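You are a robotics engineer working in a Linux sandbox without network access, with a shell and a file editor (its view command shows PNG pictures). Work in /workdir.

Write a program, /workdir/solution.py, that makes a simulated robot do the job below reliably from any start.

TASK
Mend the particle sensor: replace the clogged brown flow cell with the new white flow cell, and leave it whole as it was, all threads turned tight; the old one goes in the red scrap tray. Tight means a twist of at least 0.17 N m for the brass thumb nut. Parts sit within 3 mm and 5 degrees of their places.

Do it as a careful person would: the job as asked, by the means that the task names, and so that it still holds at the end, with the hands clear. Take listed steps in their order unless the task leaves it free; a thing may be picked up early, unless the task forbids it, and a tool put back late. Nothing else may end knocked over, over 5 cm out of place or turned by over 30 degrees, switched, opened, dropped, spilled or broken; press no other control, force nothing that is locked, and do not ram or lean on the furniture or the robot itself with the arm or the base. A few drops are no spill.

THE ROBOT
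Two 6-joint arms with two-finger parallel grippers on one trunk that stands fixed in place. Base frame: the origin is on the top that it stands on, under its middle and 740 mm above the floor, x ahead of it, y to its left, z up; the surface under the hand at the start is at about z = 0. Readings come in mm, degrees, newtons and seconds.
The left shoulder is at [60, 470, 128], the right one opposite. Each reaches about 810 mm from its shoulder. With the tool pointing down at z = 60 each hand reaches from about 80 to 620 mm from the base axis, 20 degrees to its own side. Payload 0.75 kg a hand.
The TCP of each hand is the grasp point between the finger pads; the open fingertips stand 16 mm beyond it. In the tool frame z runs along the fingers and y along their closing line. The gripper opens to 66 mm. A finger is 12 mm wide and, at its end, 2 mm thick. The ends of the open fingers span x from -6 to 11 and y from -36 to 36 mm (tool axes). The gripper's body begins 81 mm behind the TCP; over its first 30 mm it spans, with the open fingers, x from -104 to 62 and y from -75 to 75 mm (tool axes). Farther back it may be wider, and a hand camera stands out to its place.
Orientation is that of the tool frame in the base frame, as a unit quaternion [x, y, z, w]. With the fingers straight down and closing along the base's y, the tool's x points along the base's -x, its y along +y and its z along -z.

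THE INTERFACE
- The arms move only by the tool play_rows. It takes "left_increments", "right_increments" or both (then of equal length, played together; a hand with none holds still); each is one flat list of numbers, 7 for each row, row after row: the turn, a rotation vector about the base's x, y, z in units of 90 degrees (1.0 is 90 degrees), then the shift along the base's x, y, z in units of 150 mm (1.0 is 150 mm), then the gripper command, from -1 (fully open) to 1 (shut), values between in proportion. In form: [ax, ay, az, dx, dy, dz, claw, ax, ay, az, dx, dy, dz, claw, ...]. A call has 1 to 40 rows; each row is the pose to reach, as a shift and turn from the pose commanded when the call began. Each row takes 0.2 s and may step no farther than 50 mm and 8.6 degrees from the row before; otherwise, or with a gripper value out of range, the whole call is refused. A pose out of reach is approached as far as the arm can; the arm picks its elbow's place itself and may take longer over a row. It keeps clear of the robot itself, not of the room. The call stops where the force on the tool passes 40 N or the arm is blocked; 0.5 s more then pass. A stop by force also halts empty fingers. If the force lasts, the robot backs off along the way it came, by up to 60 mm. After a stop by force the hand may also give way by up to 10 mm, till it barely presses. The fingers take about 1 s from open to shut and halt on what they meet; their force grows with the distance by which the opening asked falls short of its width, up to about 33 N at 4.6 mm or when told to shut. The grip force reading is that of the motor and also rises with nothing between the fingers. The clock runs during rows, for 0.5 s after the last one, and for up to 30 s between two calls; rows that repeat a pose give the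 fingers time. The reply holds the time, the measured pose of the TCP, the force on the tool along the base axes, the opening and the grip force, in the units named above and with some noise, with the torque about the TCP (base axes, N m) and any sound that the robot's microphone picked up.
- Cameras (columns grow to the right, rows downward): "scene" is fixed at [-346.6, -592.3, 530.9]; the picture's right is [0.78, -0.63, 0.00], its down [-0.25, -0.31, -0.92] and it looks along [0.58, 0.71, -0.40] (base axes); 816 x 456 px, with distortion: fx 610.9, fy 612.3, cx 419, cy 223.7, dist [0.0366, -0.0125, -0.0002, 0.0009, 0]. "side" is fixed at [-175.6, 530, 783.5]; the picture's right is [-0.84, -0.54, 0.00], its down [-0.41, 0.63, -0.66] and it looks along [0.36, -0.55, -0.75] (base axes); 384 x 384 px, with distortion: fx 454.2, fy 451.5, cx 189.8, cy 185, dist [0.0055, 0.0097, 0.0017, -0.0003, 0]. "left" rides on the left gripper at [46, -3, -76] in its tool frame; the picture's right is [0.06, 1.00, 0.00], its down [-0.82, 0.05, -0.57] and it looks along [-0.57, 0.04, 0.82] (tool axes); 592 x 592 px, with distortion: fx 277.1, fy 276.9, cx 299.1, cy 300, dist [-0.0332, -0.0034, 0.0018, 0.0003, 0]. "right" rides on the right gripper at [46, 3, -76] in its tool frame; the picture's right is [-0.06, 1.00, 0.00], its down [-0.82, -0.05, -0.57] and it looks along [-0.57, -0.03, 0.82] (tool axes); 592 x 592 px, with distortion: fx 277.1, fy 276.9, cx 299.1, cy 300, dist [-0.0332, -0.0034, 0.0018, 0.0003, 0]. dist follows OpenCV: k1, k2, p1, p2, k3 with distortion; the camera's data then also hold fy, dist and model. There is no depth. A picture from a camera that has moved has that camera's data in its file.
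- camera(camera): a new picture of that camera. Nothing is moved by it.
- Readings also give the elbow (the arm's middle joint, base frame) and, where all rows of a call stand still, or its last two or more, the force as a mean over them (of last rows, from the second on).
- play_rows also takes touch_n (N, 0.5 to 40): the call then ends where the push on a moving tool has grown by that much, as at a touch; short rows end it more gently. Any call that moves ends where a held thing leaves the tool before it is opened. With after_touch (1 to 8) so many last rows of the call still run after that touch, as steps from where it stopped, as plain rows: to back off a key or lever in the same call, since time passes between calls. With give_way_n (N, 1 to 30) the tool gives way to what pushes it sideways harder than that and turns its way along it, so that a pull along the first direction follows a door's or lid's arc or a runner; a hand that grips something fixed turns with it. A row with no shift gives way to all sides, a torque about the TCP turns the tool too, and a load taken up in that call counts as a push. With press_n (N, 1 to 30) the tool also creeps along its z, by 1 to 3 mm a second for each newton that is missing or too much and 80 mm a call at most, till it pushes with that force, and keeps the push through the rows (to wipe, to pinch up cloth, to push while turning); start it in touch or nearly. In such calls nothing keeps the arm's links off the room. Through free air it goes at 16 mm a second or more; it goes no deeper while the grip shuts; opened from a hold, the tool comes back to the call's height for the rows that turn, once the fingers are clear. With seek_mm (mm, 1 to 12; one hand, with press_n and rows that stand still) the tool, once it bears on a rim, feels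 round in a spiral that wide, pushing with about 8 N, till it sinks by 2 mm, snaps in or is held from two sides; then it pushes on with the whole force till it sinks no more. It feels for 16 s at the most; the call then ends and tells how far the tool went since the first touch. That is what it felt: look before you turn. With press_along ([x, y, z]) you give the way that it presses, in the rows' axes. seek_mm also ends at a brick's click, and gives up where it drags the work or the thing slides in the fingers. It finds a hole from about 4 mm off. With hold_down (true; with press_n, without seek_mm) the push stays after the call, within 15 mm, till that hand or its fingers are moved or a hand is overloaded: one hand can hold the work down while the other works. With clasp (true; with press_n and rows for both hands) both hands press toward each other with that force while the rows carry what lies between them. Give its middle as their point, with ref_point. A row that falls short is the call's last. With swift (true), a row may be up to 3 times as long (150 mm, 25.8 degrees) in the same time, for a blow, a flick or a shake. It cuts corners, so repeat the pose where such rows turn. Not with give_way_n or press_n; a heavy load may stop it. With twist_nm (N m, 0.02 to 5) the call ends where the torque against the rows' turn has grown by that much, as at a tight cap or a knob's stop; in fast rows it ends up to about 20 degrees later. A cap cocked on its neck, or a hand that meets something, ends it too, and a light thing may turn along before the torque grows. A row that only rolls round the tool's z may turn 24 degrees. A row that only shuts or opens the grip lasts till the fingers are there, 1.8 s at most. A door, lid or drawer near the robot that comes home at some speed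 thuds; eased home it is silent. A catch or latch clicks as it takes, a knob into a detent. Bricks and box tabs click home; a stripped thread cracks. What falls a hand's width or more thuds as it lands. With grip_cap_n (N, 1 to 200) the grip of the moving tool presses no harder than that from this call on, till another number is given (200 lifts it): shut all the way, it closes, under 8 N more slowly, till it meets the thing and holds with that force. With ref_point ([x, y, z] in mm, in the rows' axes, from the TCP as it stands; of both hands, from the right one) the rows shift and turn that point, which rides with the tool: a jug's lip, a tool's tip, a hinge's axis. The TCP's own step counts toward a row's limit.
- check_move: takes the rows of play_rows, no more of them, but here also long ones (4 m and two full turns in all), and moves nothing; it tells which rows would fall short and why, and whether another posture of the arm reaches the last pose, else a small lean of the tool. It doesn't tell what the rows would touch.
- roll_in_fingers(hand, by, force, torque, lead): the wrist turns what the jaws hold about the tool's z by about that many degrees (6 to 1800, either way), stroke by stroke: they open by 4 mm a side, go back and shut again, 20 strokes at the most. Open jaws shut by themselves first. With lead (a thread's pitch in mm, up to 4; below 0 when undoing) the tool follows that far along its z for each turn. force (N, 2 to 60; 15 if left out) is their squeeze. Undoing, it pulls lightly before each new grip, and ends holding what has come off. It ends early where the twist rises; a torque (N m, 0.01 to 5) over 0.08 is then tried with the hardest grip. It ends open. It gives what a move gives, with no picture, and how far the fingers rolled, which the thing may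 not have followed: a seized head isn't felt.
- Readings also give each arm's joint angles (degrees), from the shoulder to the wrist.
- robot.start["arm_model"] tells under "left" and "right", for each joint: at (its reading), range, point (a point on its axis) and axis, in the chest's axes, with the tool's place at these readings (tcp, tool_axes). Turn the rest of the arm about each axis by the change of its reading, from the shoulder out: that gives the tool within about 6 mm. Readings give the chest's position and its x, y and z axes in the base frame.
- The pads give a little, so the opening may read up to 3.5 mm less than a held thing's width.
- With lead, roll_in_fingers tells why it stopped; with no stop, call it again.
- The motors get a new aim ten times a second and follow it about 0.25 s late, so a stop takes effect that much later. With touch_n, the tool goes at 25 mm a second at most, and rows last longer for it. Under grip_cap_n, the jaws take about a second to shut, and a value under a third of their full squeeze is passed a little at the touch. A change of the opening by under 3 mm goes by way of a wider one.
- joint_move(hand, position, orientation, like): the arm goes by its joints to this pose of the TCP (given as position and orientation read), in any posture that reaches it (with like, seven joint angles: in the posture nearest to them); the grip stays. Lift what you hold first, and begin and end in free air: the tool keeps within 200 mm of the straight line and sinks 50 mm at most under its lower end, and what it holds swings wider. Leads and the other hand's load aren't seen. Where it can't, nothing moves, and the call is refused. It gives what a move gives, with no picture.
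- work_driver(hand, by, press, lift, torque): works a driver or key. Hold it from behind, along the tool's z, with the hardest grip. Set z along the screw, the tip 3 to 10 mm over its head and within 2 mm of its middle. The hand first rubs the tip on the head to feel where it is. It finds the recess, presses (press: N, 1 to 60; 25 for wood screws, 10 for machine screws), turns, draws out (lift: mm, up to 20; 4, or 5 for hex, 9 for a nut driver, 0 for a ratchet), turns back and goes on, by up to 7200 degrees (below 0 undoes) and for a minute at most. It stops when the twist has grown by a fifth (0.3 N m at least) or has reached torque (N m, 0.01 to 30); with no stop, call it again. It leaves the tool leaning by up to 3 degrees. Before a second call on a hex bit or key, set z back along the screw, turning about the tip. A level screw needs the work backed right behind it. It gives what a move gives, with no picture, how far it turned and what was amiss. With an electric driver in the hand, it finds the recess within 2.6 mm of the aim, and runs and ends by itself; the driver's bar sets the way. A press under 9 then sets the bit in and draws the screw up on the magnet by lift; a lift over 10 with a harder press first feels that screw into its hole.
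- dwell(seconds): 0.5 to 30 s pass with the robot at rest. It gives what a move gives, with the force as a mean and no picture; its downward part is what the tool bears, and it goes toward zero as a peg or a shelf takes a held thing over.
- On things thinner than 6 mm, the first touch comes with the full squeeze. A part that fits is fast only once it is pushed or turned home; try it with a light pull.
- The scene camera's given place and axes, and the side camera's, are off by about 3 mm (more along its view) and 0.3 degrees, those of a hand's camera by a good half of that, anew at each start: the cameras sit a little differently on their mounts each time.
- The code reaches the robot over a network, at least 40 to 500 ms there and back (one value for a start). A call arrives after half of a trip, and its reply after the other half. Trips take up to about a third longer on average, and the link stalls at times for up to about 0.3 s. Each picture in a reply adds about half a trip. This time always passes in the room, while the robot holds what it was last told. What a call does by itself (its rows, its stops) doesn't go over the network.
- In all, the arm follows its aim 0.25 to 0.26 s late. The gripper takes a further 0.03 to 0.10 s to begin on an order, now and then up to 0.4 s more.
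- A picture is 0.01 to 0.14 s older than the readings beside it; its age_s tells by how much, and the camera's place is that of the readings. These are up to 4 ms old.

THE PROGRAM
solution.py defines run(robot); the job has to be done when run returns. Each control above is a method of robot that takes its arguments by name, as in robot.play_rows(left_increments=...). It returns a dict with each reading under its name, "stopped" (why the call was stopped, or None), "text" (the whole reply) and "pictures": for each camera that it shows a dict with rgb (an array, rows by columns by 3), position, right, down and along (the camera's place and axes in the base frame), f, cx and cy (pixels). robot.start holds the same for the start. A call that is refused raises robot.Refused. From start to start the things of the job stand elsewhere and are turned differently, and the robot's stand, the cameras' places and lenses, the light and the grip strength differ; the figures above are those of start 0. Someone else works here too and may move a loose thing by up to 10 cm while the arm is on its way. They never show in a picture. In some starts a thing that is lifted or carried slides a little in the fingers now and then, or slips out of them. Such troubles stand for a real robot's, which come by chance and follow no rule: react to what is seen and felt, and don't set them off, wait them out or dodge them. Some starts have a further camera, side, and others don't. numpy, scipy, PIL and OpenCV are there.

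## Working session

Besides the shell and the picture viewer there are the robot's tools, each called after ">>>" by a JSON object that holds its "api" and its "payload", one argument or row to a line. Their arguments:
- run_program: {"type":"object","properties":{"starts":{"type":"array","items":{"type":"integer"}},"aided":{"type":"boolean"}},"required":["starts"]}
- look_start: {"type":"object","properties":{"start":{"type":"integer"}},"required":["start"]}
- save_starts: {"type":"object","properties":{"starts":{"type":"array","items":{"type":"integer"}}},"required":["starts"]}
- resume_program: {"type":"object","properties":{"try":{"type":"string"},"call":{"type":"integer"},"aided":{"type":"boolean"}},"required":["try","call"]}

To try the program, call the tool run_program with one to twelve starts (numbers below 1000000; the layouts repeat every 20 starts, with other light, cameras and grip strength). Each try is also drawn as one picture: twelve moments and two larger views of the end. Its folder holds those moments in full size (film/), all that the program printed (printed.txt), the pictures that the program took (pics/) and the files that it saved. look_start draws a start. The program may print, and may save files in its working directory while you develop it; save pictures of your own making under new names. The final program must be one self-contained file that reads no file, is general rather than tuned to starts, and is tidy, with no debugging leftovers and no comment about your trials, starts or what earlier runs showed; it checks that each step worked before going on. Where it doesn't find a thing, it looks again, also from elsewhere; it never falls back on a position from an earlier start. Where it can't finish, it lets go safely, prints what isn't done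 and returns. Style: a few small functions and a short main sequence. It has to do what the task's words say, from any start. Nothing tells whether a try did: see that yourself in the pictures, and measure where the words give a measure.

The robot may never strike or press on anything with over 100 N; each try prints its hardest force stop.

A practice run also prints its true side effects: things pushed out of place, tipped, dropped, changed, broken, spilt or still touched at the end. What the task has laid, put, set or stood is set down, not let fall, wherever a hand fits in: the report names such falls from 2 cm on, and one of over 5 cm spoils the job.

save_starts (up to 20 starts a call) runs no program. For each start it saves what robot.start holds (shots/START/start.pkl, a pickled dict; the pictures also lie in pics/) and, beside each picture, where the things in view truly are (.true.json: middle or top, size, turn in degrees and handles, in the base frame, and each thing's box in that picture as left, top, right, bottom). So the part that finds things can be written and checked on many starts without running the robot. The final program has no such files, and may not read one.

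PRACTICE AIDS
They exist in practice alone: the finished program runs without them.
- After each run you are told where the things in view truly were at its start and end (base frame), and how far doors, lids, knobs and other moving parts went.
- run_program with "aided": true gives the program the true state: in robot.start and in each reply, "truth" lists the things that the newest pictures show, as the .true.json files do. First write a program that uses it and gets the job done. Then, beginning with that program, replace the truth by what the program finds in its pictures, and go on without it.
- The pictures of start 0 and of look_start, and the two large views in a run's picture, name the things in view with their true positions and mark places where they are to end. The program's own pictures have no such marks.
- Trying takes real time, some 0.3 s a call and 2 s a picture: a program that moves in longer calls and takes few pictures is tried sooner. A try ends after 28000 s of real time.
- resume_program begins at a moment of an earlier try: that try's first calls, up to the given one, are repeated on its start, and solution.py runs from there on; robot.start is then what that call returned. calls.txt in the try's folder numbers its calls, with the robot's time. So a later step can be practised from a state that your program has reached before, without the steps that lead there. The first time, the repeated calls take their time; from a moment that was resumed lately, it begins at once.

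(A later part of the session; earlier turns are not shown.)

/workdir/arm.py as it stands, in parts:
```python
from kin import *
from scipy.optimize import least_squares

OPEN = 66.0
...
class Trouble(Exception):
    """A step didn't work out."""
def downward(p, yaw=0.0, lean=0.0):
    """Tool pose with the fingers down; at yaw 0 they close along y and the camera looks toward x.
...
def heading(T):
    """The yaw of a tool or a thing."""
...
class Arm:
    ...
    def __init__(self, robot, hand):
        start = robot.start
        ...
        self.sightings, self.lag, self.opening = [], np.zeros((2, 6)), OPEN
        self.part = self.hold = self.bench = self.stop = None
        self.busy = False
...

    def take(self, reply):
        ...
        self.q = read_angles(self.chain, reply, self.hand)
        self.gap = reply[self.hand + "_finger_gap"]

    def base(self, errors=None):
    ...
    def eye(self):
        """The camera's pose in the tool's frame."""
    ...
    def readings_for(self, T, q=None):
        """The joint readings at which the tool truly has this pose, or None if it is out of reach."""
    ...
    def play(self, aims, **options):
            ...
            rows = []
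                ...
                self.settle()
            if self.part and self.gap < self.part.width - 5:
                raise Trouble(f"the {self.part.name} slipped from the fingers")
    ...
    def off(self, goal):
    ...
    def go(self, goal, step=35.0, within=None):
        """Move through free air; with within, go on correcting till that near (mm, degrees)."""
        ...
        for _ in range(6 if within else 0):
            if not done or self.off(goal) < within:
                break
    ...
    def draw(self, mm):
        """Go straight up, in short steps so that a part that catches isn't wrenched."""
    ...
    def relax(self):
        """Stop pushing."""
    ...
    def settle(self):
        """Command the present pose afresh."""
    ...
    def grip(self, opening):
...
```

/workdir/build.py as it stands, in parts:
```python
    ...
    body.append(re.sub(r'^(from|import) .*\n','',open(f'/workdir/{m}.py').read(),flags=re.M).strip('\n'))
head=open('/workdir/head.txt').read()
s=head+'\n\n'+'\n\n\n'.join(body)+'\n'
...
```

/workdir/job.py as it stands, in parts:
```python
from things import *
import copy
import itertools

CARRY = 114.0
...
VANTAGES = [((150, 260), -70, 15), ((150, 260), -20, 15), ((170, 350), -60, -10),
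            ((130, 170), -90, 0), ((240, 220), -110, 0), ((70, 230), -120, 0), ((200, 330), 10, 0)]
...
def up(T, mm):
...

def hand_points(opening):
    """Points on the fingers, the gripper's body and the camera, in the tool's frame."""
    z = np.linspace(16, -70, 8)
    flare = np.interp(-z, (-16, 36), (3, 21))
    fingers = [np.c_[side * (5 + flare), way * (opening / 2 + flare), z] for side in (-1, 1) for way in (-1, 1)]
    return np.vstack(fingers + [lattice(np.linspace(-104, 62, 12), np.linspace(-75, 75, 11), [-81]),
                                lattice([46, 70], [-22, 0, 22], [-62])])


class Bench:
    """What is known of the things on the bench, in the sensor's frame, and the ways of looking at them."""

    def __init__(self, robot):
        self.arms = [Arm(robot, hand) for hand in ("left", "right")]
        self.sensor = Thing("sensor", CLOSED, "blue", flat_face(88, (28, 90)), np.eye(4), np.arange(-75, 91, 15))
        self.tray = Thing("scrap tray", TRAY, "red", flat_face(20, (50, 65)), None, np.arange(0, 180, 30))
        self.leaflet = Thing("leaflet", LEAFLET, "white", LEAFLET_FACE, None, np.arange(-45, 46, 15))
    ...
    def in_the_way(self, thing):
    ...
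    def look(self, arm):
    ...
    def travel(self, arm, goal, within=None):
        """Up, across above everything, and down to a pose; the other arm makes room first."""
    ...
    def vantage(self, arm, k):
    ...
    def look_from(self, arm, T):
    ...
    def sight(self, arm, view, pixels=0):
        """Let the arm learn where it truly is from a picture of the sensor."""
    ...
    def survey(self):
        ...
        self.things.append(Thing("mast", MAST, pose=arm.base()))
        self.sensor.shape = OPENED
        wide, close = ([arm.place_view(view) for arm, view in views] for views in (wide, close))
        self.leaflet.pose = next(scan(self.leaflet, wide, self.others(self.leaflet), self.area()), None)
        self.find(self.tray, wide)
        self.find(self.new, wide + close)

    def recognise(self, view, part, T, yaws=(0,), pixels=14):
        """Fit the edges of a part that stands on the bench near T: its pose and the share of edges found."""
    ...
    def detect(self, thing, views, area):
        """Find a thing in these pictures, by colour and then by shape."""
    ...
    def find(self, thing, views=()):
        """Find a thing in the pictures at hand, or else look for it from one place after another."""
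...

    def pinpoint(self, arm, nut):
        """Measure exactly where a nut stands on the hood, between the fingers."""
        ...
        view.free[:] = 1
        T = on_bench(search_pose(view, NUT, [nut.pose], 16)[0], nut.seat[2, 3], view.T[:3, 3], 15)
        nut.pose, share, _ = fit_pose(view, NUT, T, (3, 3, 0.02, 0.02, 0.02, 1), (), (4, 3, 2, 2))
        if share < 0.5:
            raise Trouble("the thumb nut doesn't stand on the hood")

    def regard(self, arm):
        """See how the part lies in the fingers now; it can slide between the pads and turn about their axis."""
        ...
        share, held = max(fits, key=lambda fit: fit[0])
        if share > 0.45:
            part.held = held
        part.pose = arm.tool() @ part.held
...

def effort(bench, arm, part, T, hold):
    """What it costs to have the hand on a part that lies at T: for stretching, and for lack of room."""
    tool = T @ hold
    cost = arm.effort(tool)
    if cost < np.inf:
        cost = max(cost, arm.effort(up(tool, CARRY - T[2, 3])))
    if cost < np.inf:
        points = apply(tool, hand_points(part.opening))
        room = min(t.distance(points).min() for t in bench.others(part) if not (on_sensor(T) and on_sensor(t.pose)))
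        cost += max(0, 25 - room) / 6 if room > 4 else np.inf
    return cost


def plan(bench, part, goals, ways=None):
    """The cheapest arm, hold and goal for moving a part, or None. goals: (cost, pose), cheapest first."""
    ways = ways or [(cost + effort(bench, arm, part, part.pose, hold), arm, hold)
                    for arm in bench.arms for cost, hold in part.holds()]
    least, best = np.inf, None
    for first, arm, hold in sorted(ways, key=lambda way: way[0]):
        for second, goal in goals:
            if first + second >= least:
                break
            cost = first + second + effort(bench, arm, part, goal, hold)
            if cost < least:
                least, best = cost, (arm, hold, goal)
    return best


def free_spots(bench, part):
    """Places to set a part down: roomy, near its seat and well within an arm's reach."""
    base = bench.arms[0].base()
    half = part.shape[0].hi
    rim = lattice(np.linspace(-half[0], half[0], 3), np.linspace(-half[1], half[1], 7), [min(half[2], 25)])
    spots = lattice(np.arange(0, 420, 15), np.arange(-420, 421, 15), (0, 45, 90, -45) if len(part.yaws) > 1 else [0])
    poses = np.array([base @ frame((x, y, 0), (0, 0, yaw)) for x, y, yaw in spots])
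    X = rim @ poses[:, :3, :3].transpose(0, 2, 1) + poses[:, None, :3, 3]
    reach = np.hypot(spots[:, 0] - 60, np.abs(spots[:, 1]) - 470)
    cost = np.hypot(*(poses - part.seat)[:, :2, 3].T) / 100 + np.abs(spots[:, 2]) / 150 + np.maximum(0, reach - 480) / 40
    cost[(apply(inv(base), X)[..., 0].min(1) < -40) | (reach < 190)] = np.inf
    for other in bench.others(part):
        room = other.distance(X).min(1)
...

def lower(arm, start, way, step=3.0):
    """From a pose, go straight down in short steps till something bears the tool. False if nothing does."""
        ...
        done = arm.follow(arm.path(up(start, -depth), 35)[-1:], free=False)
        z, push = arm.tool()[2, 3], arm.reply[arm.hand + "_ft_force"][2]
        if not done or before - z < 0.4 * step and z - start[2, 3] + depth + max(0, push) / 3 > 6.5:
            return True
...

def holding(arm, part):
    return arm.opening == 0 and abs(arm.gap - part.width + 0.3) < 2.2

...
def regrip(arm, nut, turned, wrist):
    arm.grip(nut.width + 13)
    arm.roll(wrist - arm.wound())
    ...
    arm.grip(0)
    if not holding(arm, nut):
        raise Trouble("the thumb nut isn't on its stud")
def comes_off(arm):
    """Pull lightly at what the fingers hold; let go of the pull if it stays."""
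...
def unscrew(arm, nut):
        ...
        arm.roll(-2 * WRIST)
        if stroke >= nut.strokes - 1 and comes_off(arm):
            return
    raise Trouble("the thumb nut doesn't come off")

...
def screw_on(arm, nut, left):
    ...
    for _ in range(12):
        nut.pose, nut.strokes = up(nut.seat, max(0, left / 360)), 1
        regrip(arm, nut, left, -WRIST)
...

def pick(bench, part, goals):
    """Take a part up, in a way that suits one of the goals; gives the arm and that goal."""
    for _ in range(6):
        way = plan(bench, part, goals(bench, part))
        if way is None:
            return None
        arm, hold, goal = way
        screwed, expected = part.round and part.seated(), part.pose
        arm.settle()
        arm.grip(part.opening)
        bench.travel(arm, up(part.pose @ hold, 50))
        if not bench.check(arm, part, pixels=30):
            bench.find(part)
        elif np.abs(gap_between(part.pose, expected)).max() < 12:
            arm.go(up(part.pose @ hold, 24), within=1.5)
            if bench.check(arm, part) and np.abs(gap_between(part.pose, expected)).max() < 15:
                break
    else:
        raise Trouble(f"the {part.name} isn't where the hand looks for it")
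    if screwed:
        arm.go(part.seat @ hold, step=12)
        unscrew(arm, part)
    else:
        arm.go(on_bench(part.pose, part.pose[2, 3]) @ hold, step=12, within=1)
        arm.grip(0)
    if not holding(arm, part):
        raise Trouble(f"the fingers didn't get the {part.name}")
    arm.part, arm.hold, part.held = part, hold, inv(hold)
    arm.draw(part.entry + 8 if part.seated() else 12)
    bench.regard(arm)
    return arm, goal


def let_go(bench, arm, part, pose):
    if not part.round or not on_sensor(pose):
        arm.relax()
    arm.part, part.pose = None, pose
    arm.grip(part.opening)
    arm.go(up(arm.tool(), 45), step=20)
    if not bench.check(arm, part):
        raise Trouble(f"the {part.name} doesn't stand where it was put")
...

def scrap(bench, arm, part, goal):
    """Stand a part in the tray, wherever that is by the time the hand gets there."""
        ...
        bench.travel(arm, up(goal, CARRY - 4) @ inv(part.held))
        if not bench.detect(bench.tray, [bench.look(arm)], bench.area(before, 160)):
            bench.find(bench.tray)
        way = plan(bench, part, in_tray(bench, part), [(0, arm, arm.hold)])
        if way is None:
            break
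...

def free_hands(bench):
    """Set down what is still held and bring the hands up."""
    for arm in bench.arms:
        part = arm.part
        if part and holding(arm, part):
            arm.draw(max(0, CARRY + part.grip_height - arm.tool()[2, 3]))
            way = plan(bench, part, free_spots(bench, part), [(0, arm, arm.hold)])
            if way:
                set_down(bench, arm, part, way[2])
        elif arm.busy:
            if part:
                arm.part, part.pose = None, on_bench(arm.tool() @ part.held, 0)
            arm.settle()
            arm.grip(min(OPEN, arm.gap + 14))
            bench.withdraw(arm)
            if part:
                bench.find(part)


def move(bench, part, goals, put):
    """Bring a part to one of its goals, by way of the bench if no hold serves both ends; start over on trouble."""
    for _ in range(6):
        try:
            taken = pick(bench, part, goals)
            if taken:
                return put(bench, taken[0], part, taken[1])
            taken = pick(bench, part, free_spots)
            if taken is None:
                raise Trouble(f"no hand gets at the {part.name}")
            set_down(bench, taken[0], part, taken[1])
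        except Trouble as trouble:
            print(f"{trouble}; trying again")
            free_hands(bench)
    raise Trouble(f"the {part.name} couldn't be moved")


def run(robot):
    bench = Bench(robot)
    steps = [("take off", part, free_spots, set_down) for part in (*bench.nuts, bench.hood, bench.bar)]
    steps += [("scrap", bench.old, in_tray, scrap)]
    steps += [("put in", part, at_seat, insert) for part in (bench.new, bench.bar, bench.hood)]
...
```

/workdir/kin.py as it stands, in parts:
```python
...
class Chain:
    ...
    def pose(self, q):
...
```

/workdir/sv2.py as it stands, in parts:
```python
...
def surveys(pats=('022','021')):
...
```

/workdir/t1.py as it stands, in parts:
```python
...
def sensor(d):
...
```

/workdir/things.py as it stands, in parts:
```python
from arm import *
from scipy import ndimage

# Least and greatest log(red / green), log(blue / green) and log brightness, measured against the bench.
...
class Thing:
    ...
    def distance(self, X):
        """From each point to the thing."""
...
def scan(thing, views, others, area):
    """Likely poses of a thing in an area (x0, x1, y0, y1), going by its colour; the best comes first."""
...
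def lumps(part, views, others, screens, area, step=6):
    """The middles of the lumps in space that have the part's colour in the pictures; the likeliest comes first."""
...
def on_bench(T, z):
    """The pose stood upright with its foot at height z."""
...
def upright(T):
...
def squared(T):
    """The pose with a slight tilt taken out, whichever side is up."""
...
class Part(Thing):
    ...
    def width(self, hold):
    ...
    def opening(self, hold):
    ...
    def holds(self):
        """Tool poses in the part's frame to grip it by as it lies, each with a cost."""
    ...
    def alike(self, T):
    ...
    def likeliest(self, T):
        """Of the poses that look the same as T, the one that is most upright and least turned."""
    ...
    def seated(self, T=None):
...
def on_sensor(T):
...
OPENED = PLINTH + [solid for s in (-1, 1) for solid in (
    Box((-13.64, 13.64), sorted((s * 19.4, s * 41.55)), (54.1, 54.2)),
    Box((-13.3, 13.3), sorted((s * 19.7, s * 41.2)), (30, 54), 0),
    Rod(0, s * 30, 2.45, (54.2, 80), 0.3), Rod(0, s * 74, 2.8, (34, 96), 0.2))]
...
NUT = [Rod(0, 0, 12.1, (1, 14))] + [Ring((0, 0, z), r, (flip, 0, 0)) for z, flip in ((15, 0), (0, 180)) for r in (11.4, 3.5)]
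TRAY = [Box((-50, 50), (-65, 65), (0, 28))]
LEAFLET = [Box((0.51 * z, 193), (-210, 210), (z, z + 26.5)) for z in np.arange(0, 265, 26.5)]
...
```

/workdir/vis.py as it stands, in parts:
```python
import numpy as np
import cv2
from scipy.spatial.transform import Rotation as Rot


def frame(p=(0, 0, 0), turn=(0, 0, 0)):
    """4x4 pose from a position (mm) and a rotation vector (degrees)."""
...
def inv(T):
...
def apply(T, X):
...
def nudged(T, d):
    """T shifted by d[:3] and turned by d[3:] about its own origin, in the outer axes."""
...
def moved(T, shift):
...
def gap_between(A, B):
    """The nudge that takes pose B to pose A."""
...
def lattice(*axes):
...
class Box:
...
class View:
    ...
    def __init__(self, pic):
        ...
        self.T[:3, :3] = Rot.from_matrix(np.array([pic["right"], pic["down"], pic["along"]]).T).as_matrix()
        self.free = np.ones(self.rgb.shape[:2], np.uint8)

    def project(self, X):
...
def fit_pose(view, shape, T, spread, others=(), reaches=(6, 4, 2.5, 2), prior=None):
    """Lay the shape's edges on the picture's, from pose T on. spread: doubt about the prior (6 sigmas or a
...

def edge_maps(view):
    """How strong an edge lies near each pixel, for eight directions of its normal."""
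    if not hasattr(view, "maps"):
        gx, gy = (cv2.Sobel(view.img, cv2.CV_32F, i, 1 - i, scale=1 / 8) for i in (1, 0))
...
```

```bash
cd /workdir; python3 - <<'E'
def sub(s,a,b,n=1):
    assert s.count(a)>=1,(a,s.count(a)); return s.replace(a,b)
def cut(s,a,b,new):
    i=s.index(a); j=s.index(b,i); return s[:i]+new+s[j:]
s=open('vis.py').read()
s=sub(s,"import cv2\n","import cv2\nimport copy\n")
s=sub(s,"""        self.free = np.ones(self.rgb.shape[:2], np.uint8)
""","""        self.free, self.maps = np.ones(self.rgb.shape[:2], np.uint8), None

    def shrunk(self, scale):
        small = copy.copy(self)
        small.img, small.free = (cv2.resize(a, None, None, scale, scale, cv2.INTER_AREA) for a in (self.img, self.free))
        small.f, small.c, small.maps = self.f * scale, (self.c + 0.5) * scale - 0.5, None
        return small
""")
s=sub(s,'if not hasattr(view, "maps"):','if view.maps is None:')
s=sub(s,'''def edge_maps(view):''','''def fit_jointly(views, shape, T, others):
    """Fit a pose to one picture after another. Gives the pose and each picture's share of edges found."""
    cov, shares = np.diag([8.0] * 3 + [12.0] * 3) ** 2, []
    for view in views:
        T, share, cov = fit_pose(view, shape, T, cov + np.eye(6), others, (5, 3, 2))
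        shares.append(share)
    return T, shares


def edge_maps(view):''')
open('vis.py','w').write(s)

s=open('arm.py').read()
s=sub(s,"self.part = self.hold = self.bench","self.part = self.hold = self.width = self.bench")
s=sub(s,"self.gap < self.part.width - 5","self.gap < self.width - 5")
s=sub(s,"""            if not done or self.off(goal) < within:""","""            if not done or self.off(goal) < within or self.push > 15:""")
s=sub(s,"""        self.gap = reply[self.hand + "_finger_gap"]
""","""        self.gap, self.push = reply[self.hand + "_finger_gap"], reply[self.hand + "_ft_force"][2]
""")
open('arm.py','w').write(s)

s=open('things.py').read()
s=sub(s,"TRAY = [Box((-50, 50), (-65, 65), (0, 28))]","""TRAY = [Box((-50, 50), (-65, 65), (0, 4))] + [wall for s in (-1, 1) for wall in (
    Box(sorted((s * 47, s * 50)), (-65, 65), (4, 28)), Box((-50, 50), sorted((s * 62, s * 65)), (4, 28)))]""")
open('things.py','w').write(s)

s=open('job.py').read()
s=sub(s,"import copy\nimport itertools\n","")
s=cut(s,"def hand_points","class Bench",'''def hand_points(opening):
    """Points on the fingers, the gripper's body and the camera, in the tool's frame."""
    across, face, side, z = lattice(np.linspace(0, 1, 4), (0, 1), (-1, 1), (16, 11, 5, -3, -13, -25, -40, -55, -70)).T
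    flare = np.interp(-z, (-16, 36), (0, 20))
    fingers = np.c_[across * (17 + 2 * flare) - 6 - flare, side * (opening / 2 + face * (2 + flare)), z]
    return np.vstack([fingers, lattice(np.linspace(-104, 62, 12), np.linspace(-75, 75, 11), [-77]),
                      lattice([46, 70], [-22, 0, 22], [-62])])


def room(tool, opening, things):
    """How far a hand keeps from these things; nothing if it meets the bench."""
    points = apply(tool, hand_points(opening))
    return min(t.distance(points).min() for t in things) if points[:, 2].min() > 0 else 0


''')
s=sub(s,"""        self.sensor.shape = OPENED
""","""        self.sensor.shape, self.sensor.colour = OPENED, None
""")
s=sub(s,"""        self.find(self.tray, wide)
        self.find(self.new, wide + close)
""","""        self.find_tray(wide)
        self.locate(self.new, wide + close)
""")
s=cut(s,"    def recognise(self","    def pinpoint",'''    def look_about(self):
        """Pictures from one vantage after another, by the hands that are free."""
        for k in range(len(VANTAGES)):
            for arm in self.arms:
                if not arm.part:
                    yield self.look_from(arm, self.vantage(arm, k))

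    def look_round(self, place):
        """Pictures of a place from three sides, as far as an arm gets there."""
        ring = [frame((*place[:2], 150), (0, 0, yaw)) @ downward((-55, 0, 0)) for yaw in range(0, 360, 30)]
        ring = [T for T in ring if room(T, OPEN, self.others(None)) > 15]
        arm = min(self.arms, key=lambda arm: sum(min(3, arm.effort(T)) for T in ring))
        ring = sorted((T for T in ring if arm.effort(T) < 2), key=lambda T: arm.readings_for(T)[5])
        arm.grip(OPEN)
        return [self.look_from(arm, ring[k * len(ring) // 6]) for k in (1, 3, 5) if len(ring) > 2]

    def find_tray(self, views):
        """Find the tray in the pictures at hand, or else in further ones."""
        for views in itertools.chain([views], ([view] for view in self.look_about())):
            for self.tray.pose in scan(self.tray, views, self.others(self.tray), self.area()):
                return
        raise Trouble("the scrap tray isn't to be seen")

    def examine(self, part, place):
        """Look at a place from several sides; if the part is there, however it lies, take its pose."""
        views, others = self.look_round(place), self.in_the_way(part)
        area = self.area(frame(place), 25 + part.size.max() / 2)
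        for middle in lumps(part, views, self.others(part), others, area, step=4)[:1] if views else ():
            turns = lattice(range(0, 360, 15), range(0, 106, 15), [0] if part.round else range(0, 180, 15))
            guesses = np.tile(frame(middle), (len(turns), 1, 1))
            guesses[:, :3, :3] = Rot.from_euler("ZYZ", turns, degrees=True).as_matrix()
            small = [view.shrunk(min(1, 70 / part.size.max())) for view in views]
            fits = [fit_jointly(small[k:] + small[:k] + views, part.shape, G, others) for k in range(len(views))
                    for G in search_pose(small[k], part.shape, guesses @ frame(-part.centre), 12, level=middle[2])]
            T, shares = max(fits, key=lambda fit: np.mean(fit[1][-3:]))
            if np.mean(sorted(shares[-3:])[1:]) > 0.62:
                part.pose = squared(part.likeliest(T))
                return True
        return False

    def locate(self, part, views=()):
        """Find a part by its colour in the pictures at hand or round where it was, or else further afield."""
        views, tried = list(views or self.look_round(part.middle())), []
        for further in itertools.chain([[]], ([view] for view in self.look_about())):
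            views += further
            for place in lumps(part, views, self.others(part), self.in_the_way(part), self.area()) if views else ():
                if all(np.linalg.norm(place - old) > 20 for old in tried):
                    tried.append(place)
                    if self.examine(part, place):
                        return
        raise Trouble(f"the {part.name} isn't to be seen")

    def check(self, arm, part, pixels=14):
        """Look whether a part is still about where it was, and take its pose afresh."""
        view, others = self.look(arm), self.in_the_way(part)
        if on_sensor(part.pose):
            self.sight(arm, view)
        guesses, spread = [part.pose], (2, 2, 2, 1.5, 1.5, 2)
        if not part.seated():
            turned = [nudged(part.pose, np.r_[np.zeros(5), yaw]) for yaw in (-4, 0, 4)]
            guesses += search_pose(view, part.shape, turned, pixels, others, level=part.middle()[2])
            tilt = 0.4 if np.abs(part.pose[2, :3]).max() > 0.996 else 3
            spread = (10, 10, 0.3 if part.round else 2.5, tilt, tilt, 10)
        T, share, _ = max((fit_pose(view, part.shape, G, spread, others, (4, 3, 2, 2)) for G in guesses),
                          key=lambda fit: fit[1])
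        if share > 0.55:
            part.pose = T if part.seated() else squared(T)
        return share > 0.55

''')
s=sub(s,"""        T = on_bench(search_pose(view, NUT, [nut.pose], 16)[0], nut.seat[2, 3], view.T[:3, 3], 15)
""","""        T = search_pose(view, NUT, [nut.pose], 16, level=nut.pose[2, 3] + 15)[0]
""")
s=sub(s,"if share < 0.5:\n            raise Trouble(\"the thumb nut doesn't stand","if share < 0.45:\n            raise Trouble(\"the thumb nut doesn't stand")
s=sub(s,"        if share > 0.45:\n            part.held","        if share > 0.66:\n            part.held")
s=cut(s,"def effort(bench","def lower(",'''def effort(bench, arm, part, T, hold):
    """What it costs to have the hand on a part that lies at T: for lack of room, and for stretching."""
    tool, home = T @ hold, part.seated(T)
    free = room(tool, part.opening(hold), [t for t in bench.others(part) if not (home and on_sensor(t.pose))])
    if free < 2 or arm.effort(tool) == np.inf:
        return np.inf
    inward = -T[1, 3] / 2 if home and part.round else 0
    return max(arm.effort(tool), arm.effort(moved(tool, (0, inward, CARRY - T[2, 3])))) + max(0, 25 - free) / 6 + 8 / free


def plan(bench, part, goals, holding=None):
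    """The cheapest arm, hold and goal for moving a part, or None; ways that went wrong before cost more."""
    ways = [(0, holding, holding.hold)] if holding else [
        (cost + effort(bench, arm, part, part.pose, hold) + sum(a is arm and np.allclose(h, hold) for a, h in part.failed),
         arm, hold) for arm in bench.arms for cost, hold in part.holds()]
    least, best, goals = np.inf, None, sorted(goals(bench, part), key=lambda goal: goal[0])
    for first, arm, hold in sorted(ways, key=lambda way: way[0]):
        for second, goal in goals:
            if first + second >= least:
                break
            cost = first + second + effort(bench, arm, part, goal, hold)
            if cost < least:
                least, best = cost, (arm, hold, goal)
    return best


def free_spots(bench, part):
    """Places to set a part down, each with a cost: roomy, near its seat and well within an arm's reach."""
    base, rests = bench.arms[0].base(), part.rests()
    half = np.abs(np.vstack([apply(T, part.outline) for _, T in rests])).max(0)
    long = half[1] > 2 * half[0]
    rim = lattice(np.linspace(-half[0], half[0], 3), np.linspace(-half[1], half[1], 7), [12])
    spots = lattice(np.arange(0, 420, 15), np.arange(-420, 421, 15), (0, 45, 90, -45) if long else [0])
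    poses = np.array([base @ frame((x, y, 0), (0, 0, yaw)) for x, y, yaw in spots])
    X = rim @ poses[:, :3, :3].transpose(0, 2, 1) + poses[:, None, :3, 3]
    reach = np.hypot(spots[:, 0] - 60, np.abs(spots[:, 1]) - 470)
    cost = np.hypot(*(poses - part.seat)[:, :2, 3].T) / 100 + np.abs(spots[:, 2]) / 150 + np.maximum(0, reach - 480) / 40
    cost[(apply(inv(base), X)[..., 0].min(1) < -40) | (reach < 190)] = np.inf
    for other in bench.others(part):
        free = other.distance(X).min(1)
        wanted = 90 if other is bench.new else 50
        cost += np.where(free > 18, np.maximum(0, wanted - free) / 20, np.inf)
    if bench.leaflet.pose is not None:
        cost[apply(inv(bench.leaflet.pose), X)[..., 0].max(1) > -18] = np.inf
    goals = []
    while len(goals) < 16 and cost.min() < np.inf:
        k = cost.argmin()
        goals.append((cost[k], on_bench(poses[k], 0)))
        cost[np.abs(spots - spots[k]).max(1) < 35] = np.inf
    yaws = [0] if long else range(0, 360, 90 if len(rests) == 1 else 45)
    return [(cost + more, T @ frame(turn=(0, 0, yaw)) @ rest) for cost, T in goals for yaw in yaws for more, rest in rests]


def in_tray(bench, part):
    return [(cost, up(bench.tray.pose, 4) @ frame(turn=(0, 0, yaw)) @ rest)
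            for yaw in range(0, 360, 30) for cost, rest in part.rests()]


def at_seat(bench, part):
    return [(0, T) for T in part.alike(part.seat) if upright(part.pose)]


''')
s=sub(s,"""        z, push = arm.tool()[2, 3], arm.reply[arm.hand + "_ft_force"][2]
        if not done or before - z < 0.4 * step and z - start[2, 3] + depth + max(0, push) / 3 > 6.5:""","""        z = arm.tool()[2, 3]
        if not done or before - z < 0.4 * step and z - start[2, 3] + depth + max(0, arm.push) / 3 > 6.5:""")
s=sub(s,"""def holding(arm, part):
    return arm.opening == 0 and abs(arm.gap - part.width + 0.3) < 2.2""","""def holding(arm):
    return arm.opening == 0 and abs(arm.gap - arm.width + 0.5) < 2.2""")
s=s.replace("holding(arm, nut)","holding(arm)").replace("holding(arm, part)","holding(arm)").replace("nut.width +","arm.width +")
s=sub(s,"""        if stroke >= nut.strokes - 1 and comes_off(arm):
            return""","""        if stroke >= nut.strokes - 1 and comes_off(arm):
            nut.strokes = 1
            return""")
s=sub(s,"nut.pose, nut.strokes = up(nut.seat, max(0, left / 360)), 1","nut.pose = up(nut.seat, max(0, left / 360))")
s=cut(s,"def pick(","def scrap(",'''def pick(bench, part, goals):
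    """Take a part up, in a way that suits one of the goals; gives the arm and that goal."""
    for _ in range(6):
        way = plan(bench, part, goals)
        if way is None:
            return None
        (arm, hold, goal), expected = way, part.pose
        arm.hold, arm.width = hold, part.width(hold)
        arm.settle()
        arm.grip(part.opening(hold))
        bench.travel(arm, up(part.pose @ hold, 50))
        if not bench.check(arm, part, pixels=30):
            bench.locate(part)
        elif np.abs(gap_between(part.pose, expected)).max() < 12:
            arm.go(up(part.pose @ hold, 24), within=1.5)
            if bench.check(arm, part) and np.abs(gap_between(part.pose, expected)).max() < 15:
                break
    else:
        raise Trouble(f"the {part.name} isn't where the hand looks for it")
    if part.round and part.seated():
        arm.go(part.seat @ hold, step=12)
        unscrew(arm, part)
    else:
        arm.go(squared(part.pose) @ hold, step=12, within=1)
        arm.grip(0)
    if not holding(arm):
        raise Trouble(f"the fingers didn't get the {part.name}")
    arm.part, part.held = part, inv(hold)
    arm.draw(part.entry + 8 if on_sensor(part.pose) else 12)
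    bench.regard(arm)
    return arm, goal


def let_go(bench, arm, part, pose):
    if not part.round or not on_sensor(pose):
        arm.relax()
    arm.part, part.pose = None, pose
    arm.grip(part.opening(arm.hold))
    arm.go(up(arm.tool(), 45), step=20)
    if not bench.check(arm, part):
        raise Trouble(f"the {part.name} doesn't stand where it was put")


def tip_over(bench, arm, part):
    """Lay a flat part that stands on edge down, by pushing at its top with shut fingers."""
    arm.grip(0)
    way, middle = -part.pose[:3, 2], part.middle()
    start = downward(middle - 24 * way + (0, 0, 16 + part.size[0] / 4), heading(arm.tool()))
    for T, step in ((up(start, 25), 20), (start, 12), (moved(start, 38 * way), 5), (moved(start, 38 * way + (0, 0, 40)), 20)):
        arm.go(T, step)
    bench.locate(part)


def set_down(bench, arm, part, goal):
    bench.travel(arm, up(goal, 40) @ inv(part.held))
    bench.regard(arm)
    arm.go(up(goal, 11) @ inv(part.held), step=15, within=2)
    if not lower(arm, arm.tool(), 27):
        raise Trouble(f"nothing bears the {part.name}")
    let_go(bench, arm, part, moved(goal, (arm.tool() @ part.held - goal)[:3, 3]))
    if part.flat and not upright(part.pose):
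        tip_over(bench, arm, part)


''')
s=sub(s,"""        if not bench.detect(bench.tray, [bench.look(arm)], bench.area(before, 160)):
            bench.find(bench.tray)
        way = plan(bench, part, in_tray(bench, part), [(0, arm, arm.hold)])
""","""        bench.find_tray([bench.look(arm)])
        way = plan(bench, part, in_tray, arm)
""")
s=s[:s.index("def free_hands")]+'''def free_hands(bench):
    """Set down what is still held, and bring the hands up; gives a part that has slipped from them."""
    for arm in bench.arms:
        part = arm.part
        if part and arm.gap > arm.width - 5:
            arm.draw(max(0, CARRY + part.grip_height - arm.tool()[2, 3]))
            way = plan(bench, part, free_spots, arm)
            if way is None:
                raise Trouble(f"there is no place for the {part.name}")
            set_down(bench, arm, part, way[2])
        elif arm.busy:
            if part:
                arm.part, part.pose = None, on_bench(arm.tool() @ part.held, 0)
            arm.settle()
            arm.grip(min(OPEN, arm.gap + 14))
            arm.go(up(arm.tool(), max(0, CARRY + 26 - arm.tool()[2, 3])))
            if part:
                bench.locate(part)


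def move(bench, part, goals, put):
    """Bring a part to one of its goals, by way of the bench if no hold serves both ends; start over on trouble."""
    troubled = False
    for _ in range(10):
        try:
            if troubled:
                free_hands(bench)
            troubled = False
            if goals is in_tray and (np.abs(apply(inv(bench.tray.pose), part.middle())) < (42, 57, 40)).all():
                return
            taken = pick(bench, part, goals)
            if taken:
                return put(bench, taken[0], part, taken[1])
            taken = pick(bench, part, free_spots)
            if taken is None:
                raise Trouble(f"no hand gets at the {part.name}")
            set_down(bench, taken[0], part, taken[1])
        except Trouble as trouble:
            print(f"{trouble}; trying again")
            part.failed += [(arm, arm.hold) for arm in bench.arms if arm.busy and arm.hold is not None]
            troubled = True
    raise Trouble(f"the {part.name} couldn't be moved")


'''+s[s.index("def run("):]
s=sub(s,"from things import *\n","from things import *\nimport itertools\n")
open('job.py','w').write(s)
s=open('head.txt').read()
s=sub(s,"from scipy.optimize","from scipy import ndimage\nfrom scipy.optimize")
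open('head.txt','w').write(s)
E
cat > t26.py <<'E'
"""re-standing feasibility"""
from sv2 import *
for k,(run,b,V) in enumerate(surveys(('022',))):
    if k%4: continue
    for (x,y) in [(-90,-60),(-30,-200),(90,-150)]:
        out=[]
        for yaw in range(0,360,45):
            b.new.pose=frame((x,y,9.75),(0,0,yaw))@frame(turn=(0,90,0))@frame(-b.new.centre); t0=time.time()
            w=plan(b,b.new,free_spots)
            if w is None: out.append('none'); continue
            a,h,g=w; ln=lambda T:np.degrees(np.arcsin(-T[2,0]))
            out.append(f"{a.hand[0]}{ln(b.new.pose@h):.0f}>{ln(g@h):.0f}{'U' if upright(g) else 'L'}({time.time()-t0:.0f}s)")
        print(run,x,y,*out)
E
python3 t26.py
```

```text
022_start21 -90 -60 r20>20L(2s) r20>20L(1s) r0>0L(1s) r45>-45U(2s) r-35>55U(2s) r45>-45U(2s) r-35>55U(2s) r20>20L(1s)
022_start21 -30 -200 r-35>55U(1s) none r0>0L(1s) r-35>55U(2s) r45>-45U(2s) none r0>0L(1s) r-35>55U(1s)
022_start21 90 -150 none r45>45L(1s) r20>20L(1s) none none r45>-45U(1s) r-35>55U(1s) none
022_start31 -90 -60 none r45>45L(1s) r45>45L(1s) none none r45>-45U(1s) r45>-45U(1s) none
022_start31 -30 -200 r45>-45U(3s) r20>20L(1s) l45>-45U(1s) r-35>55U(1s) r-35>55U(3s) r45>-45U(1s) r45>-45U(1s) r45>-45U(1s)
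022_start31 90 -150 none r45>45L(1s) none none none r45>-45U(1s) none none
022_start36 -90 -60 none r45>45L(1s) r45>45L(2s) none none r45>-45U(1s) r45>-45U(2s) none
022_start36 -30 -200 r-35>55U(3s) r20>20L(2s) r20>20L(2s) r-35>55U(3s) r-35>55U(3s) r45>-45U(2s) r20>20L(2s) r45>-45U(2s)
022_start36 90 -150 r20>20L(1s) r0>0L(2s) r20>20L(2s) r20>20L(2s) r20>20L(2s) r45>-45U(3s) r45>-45U(4s) r45>-45U(3s)
```

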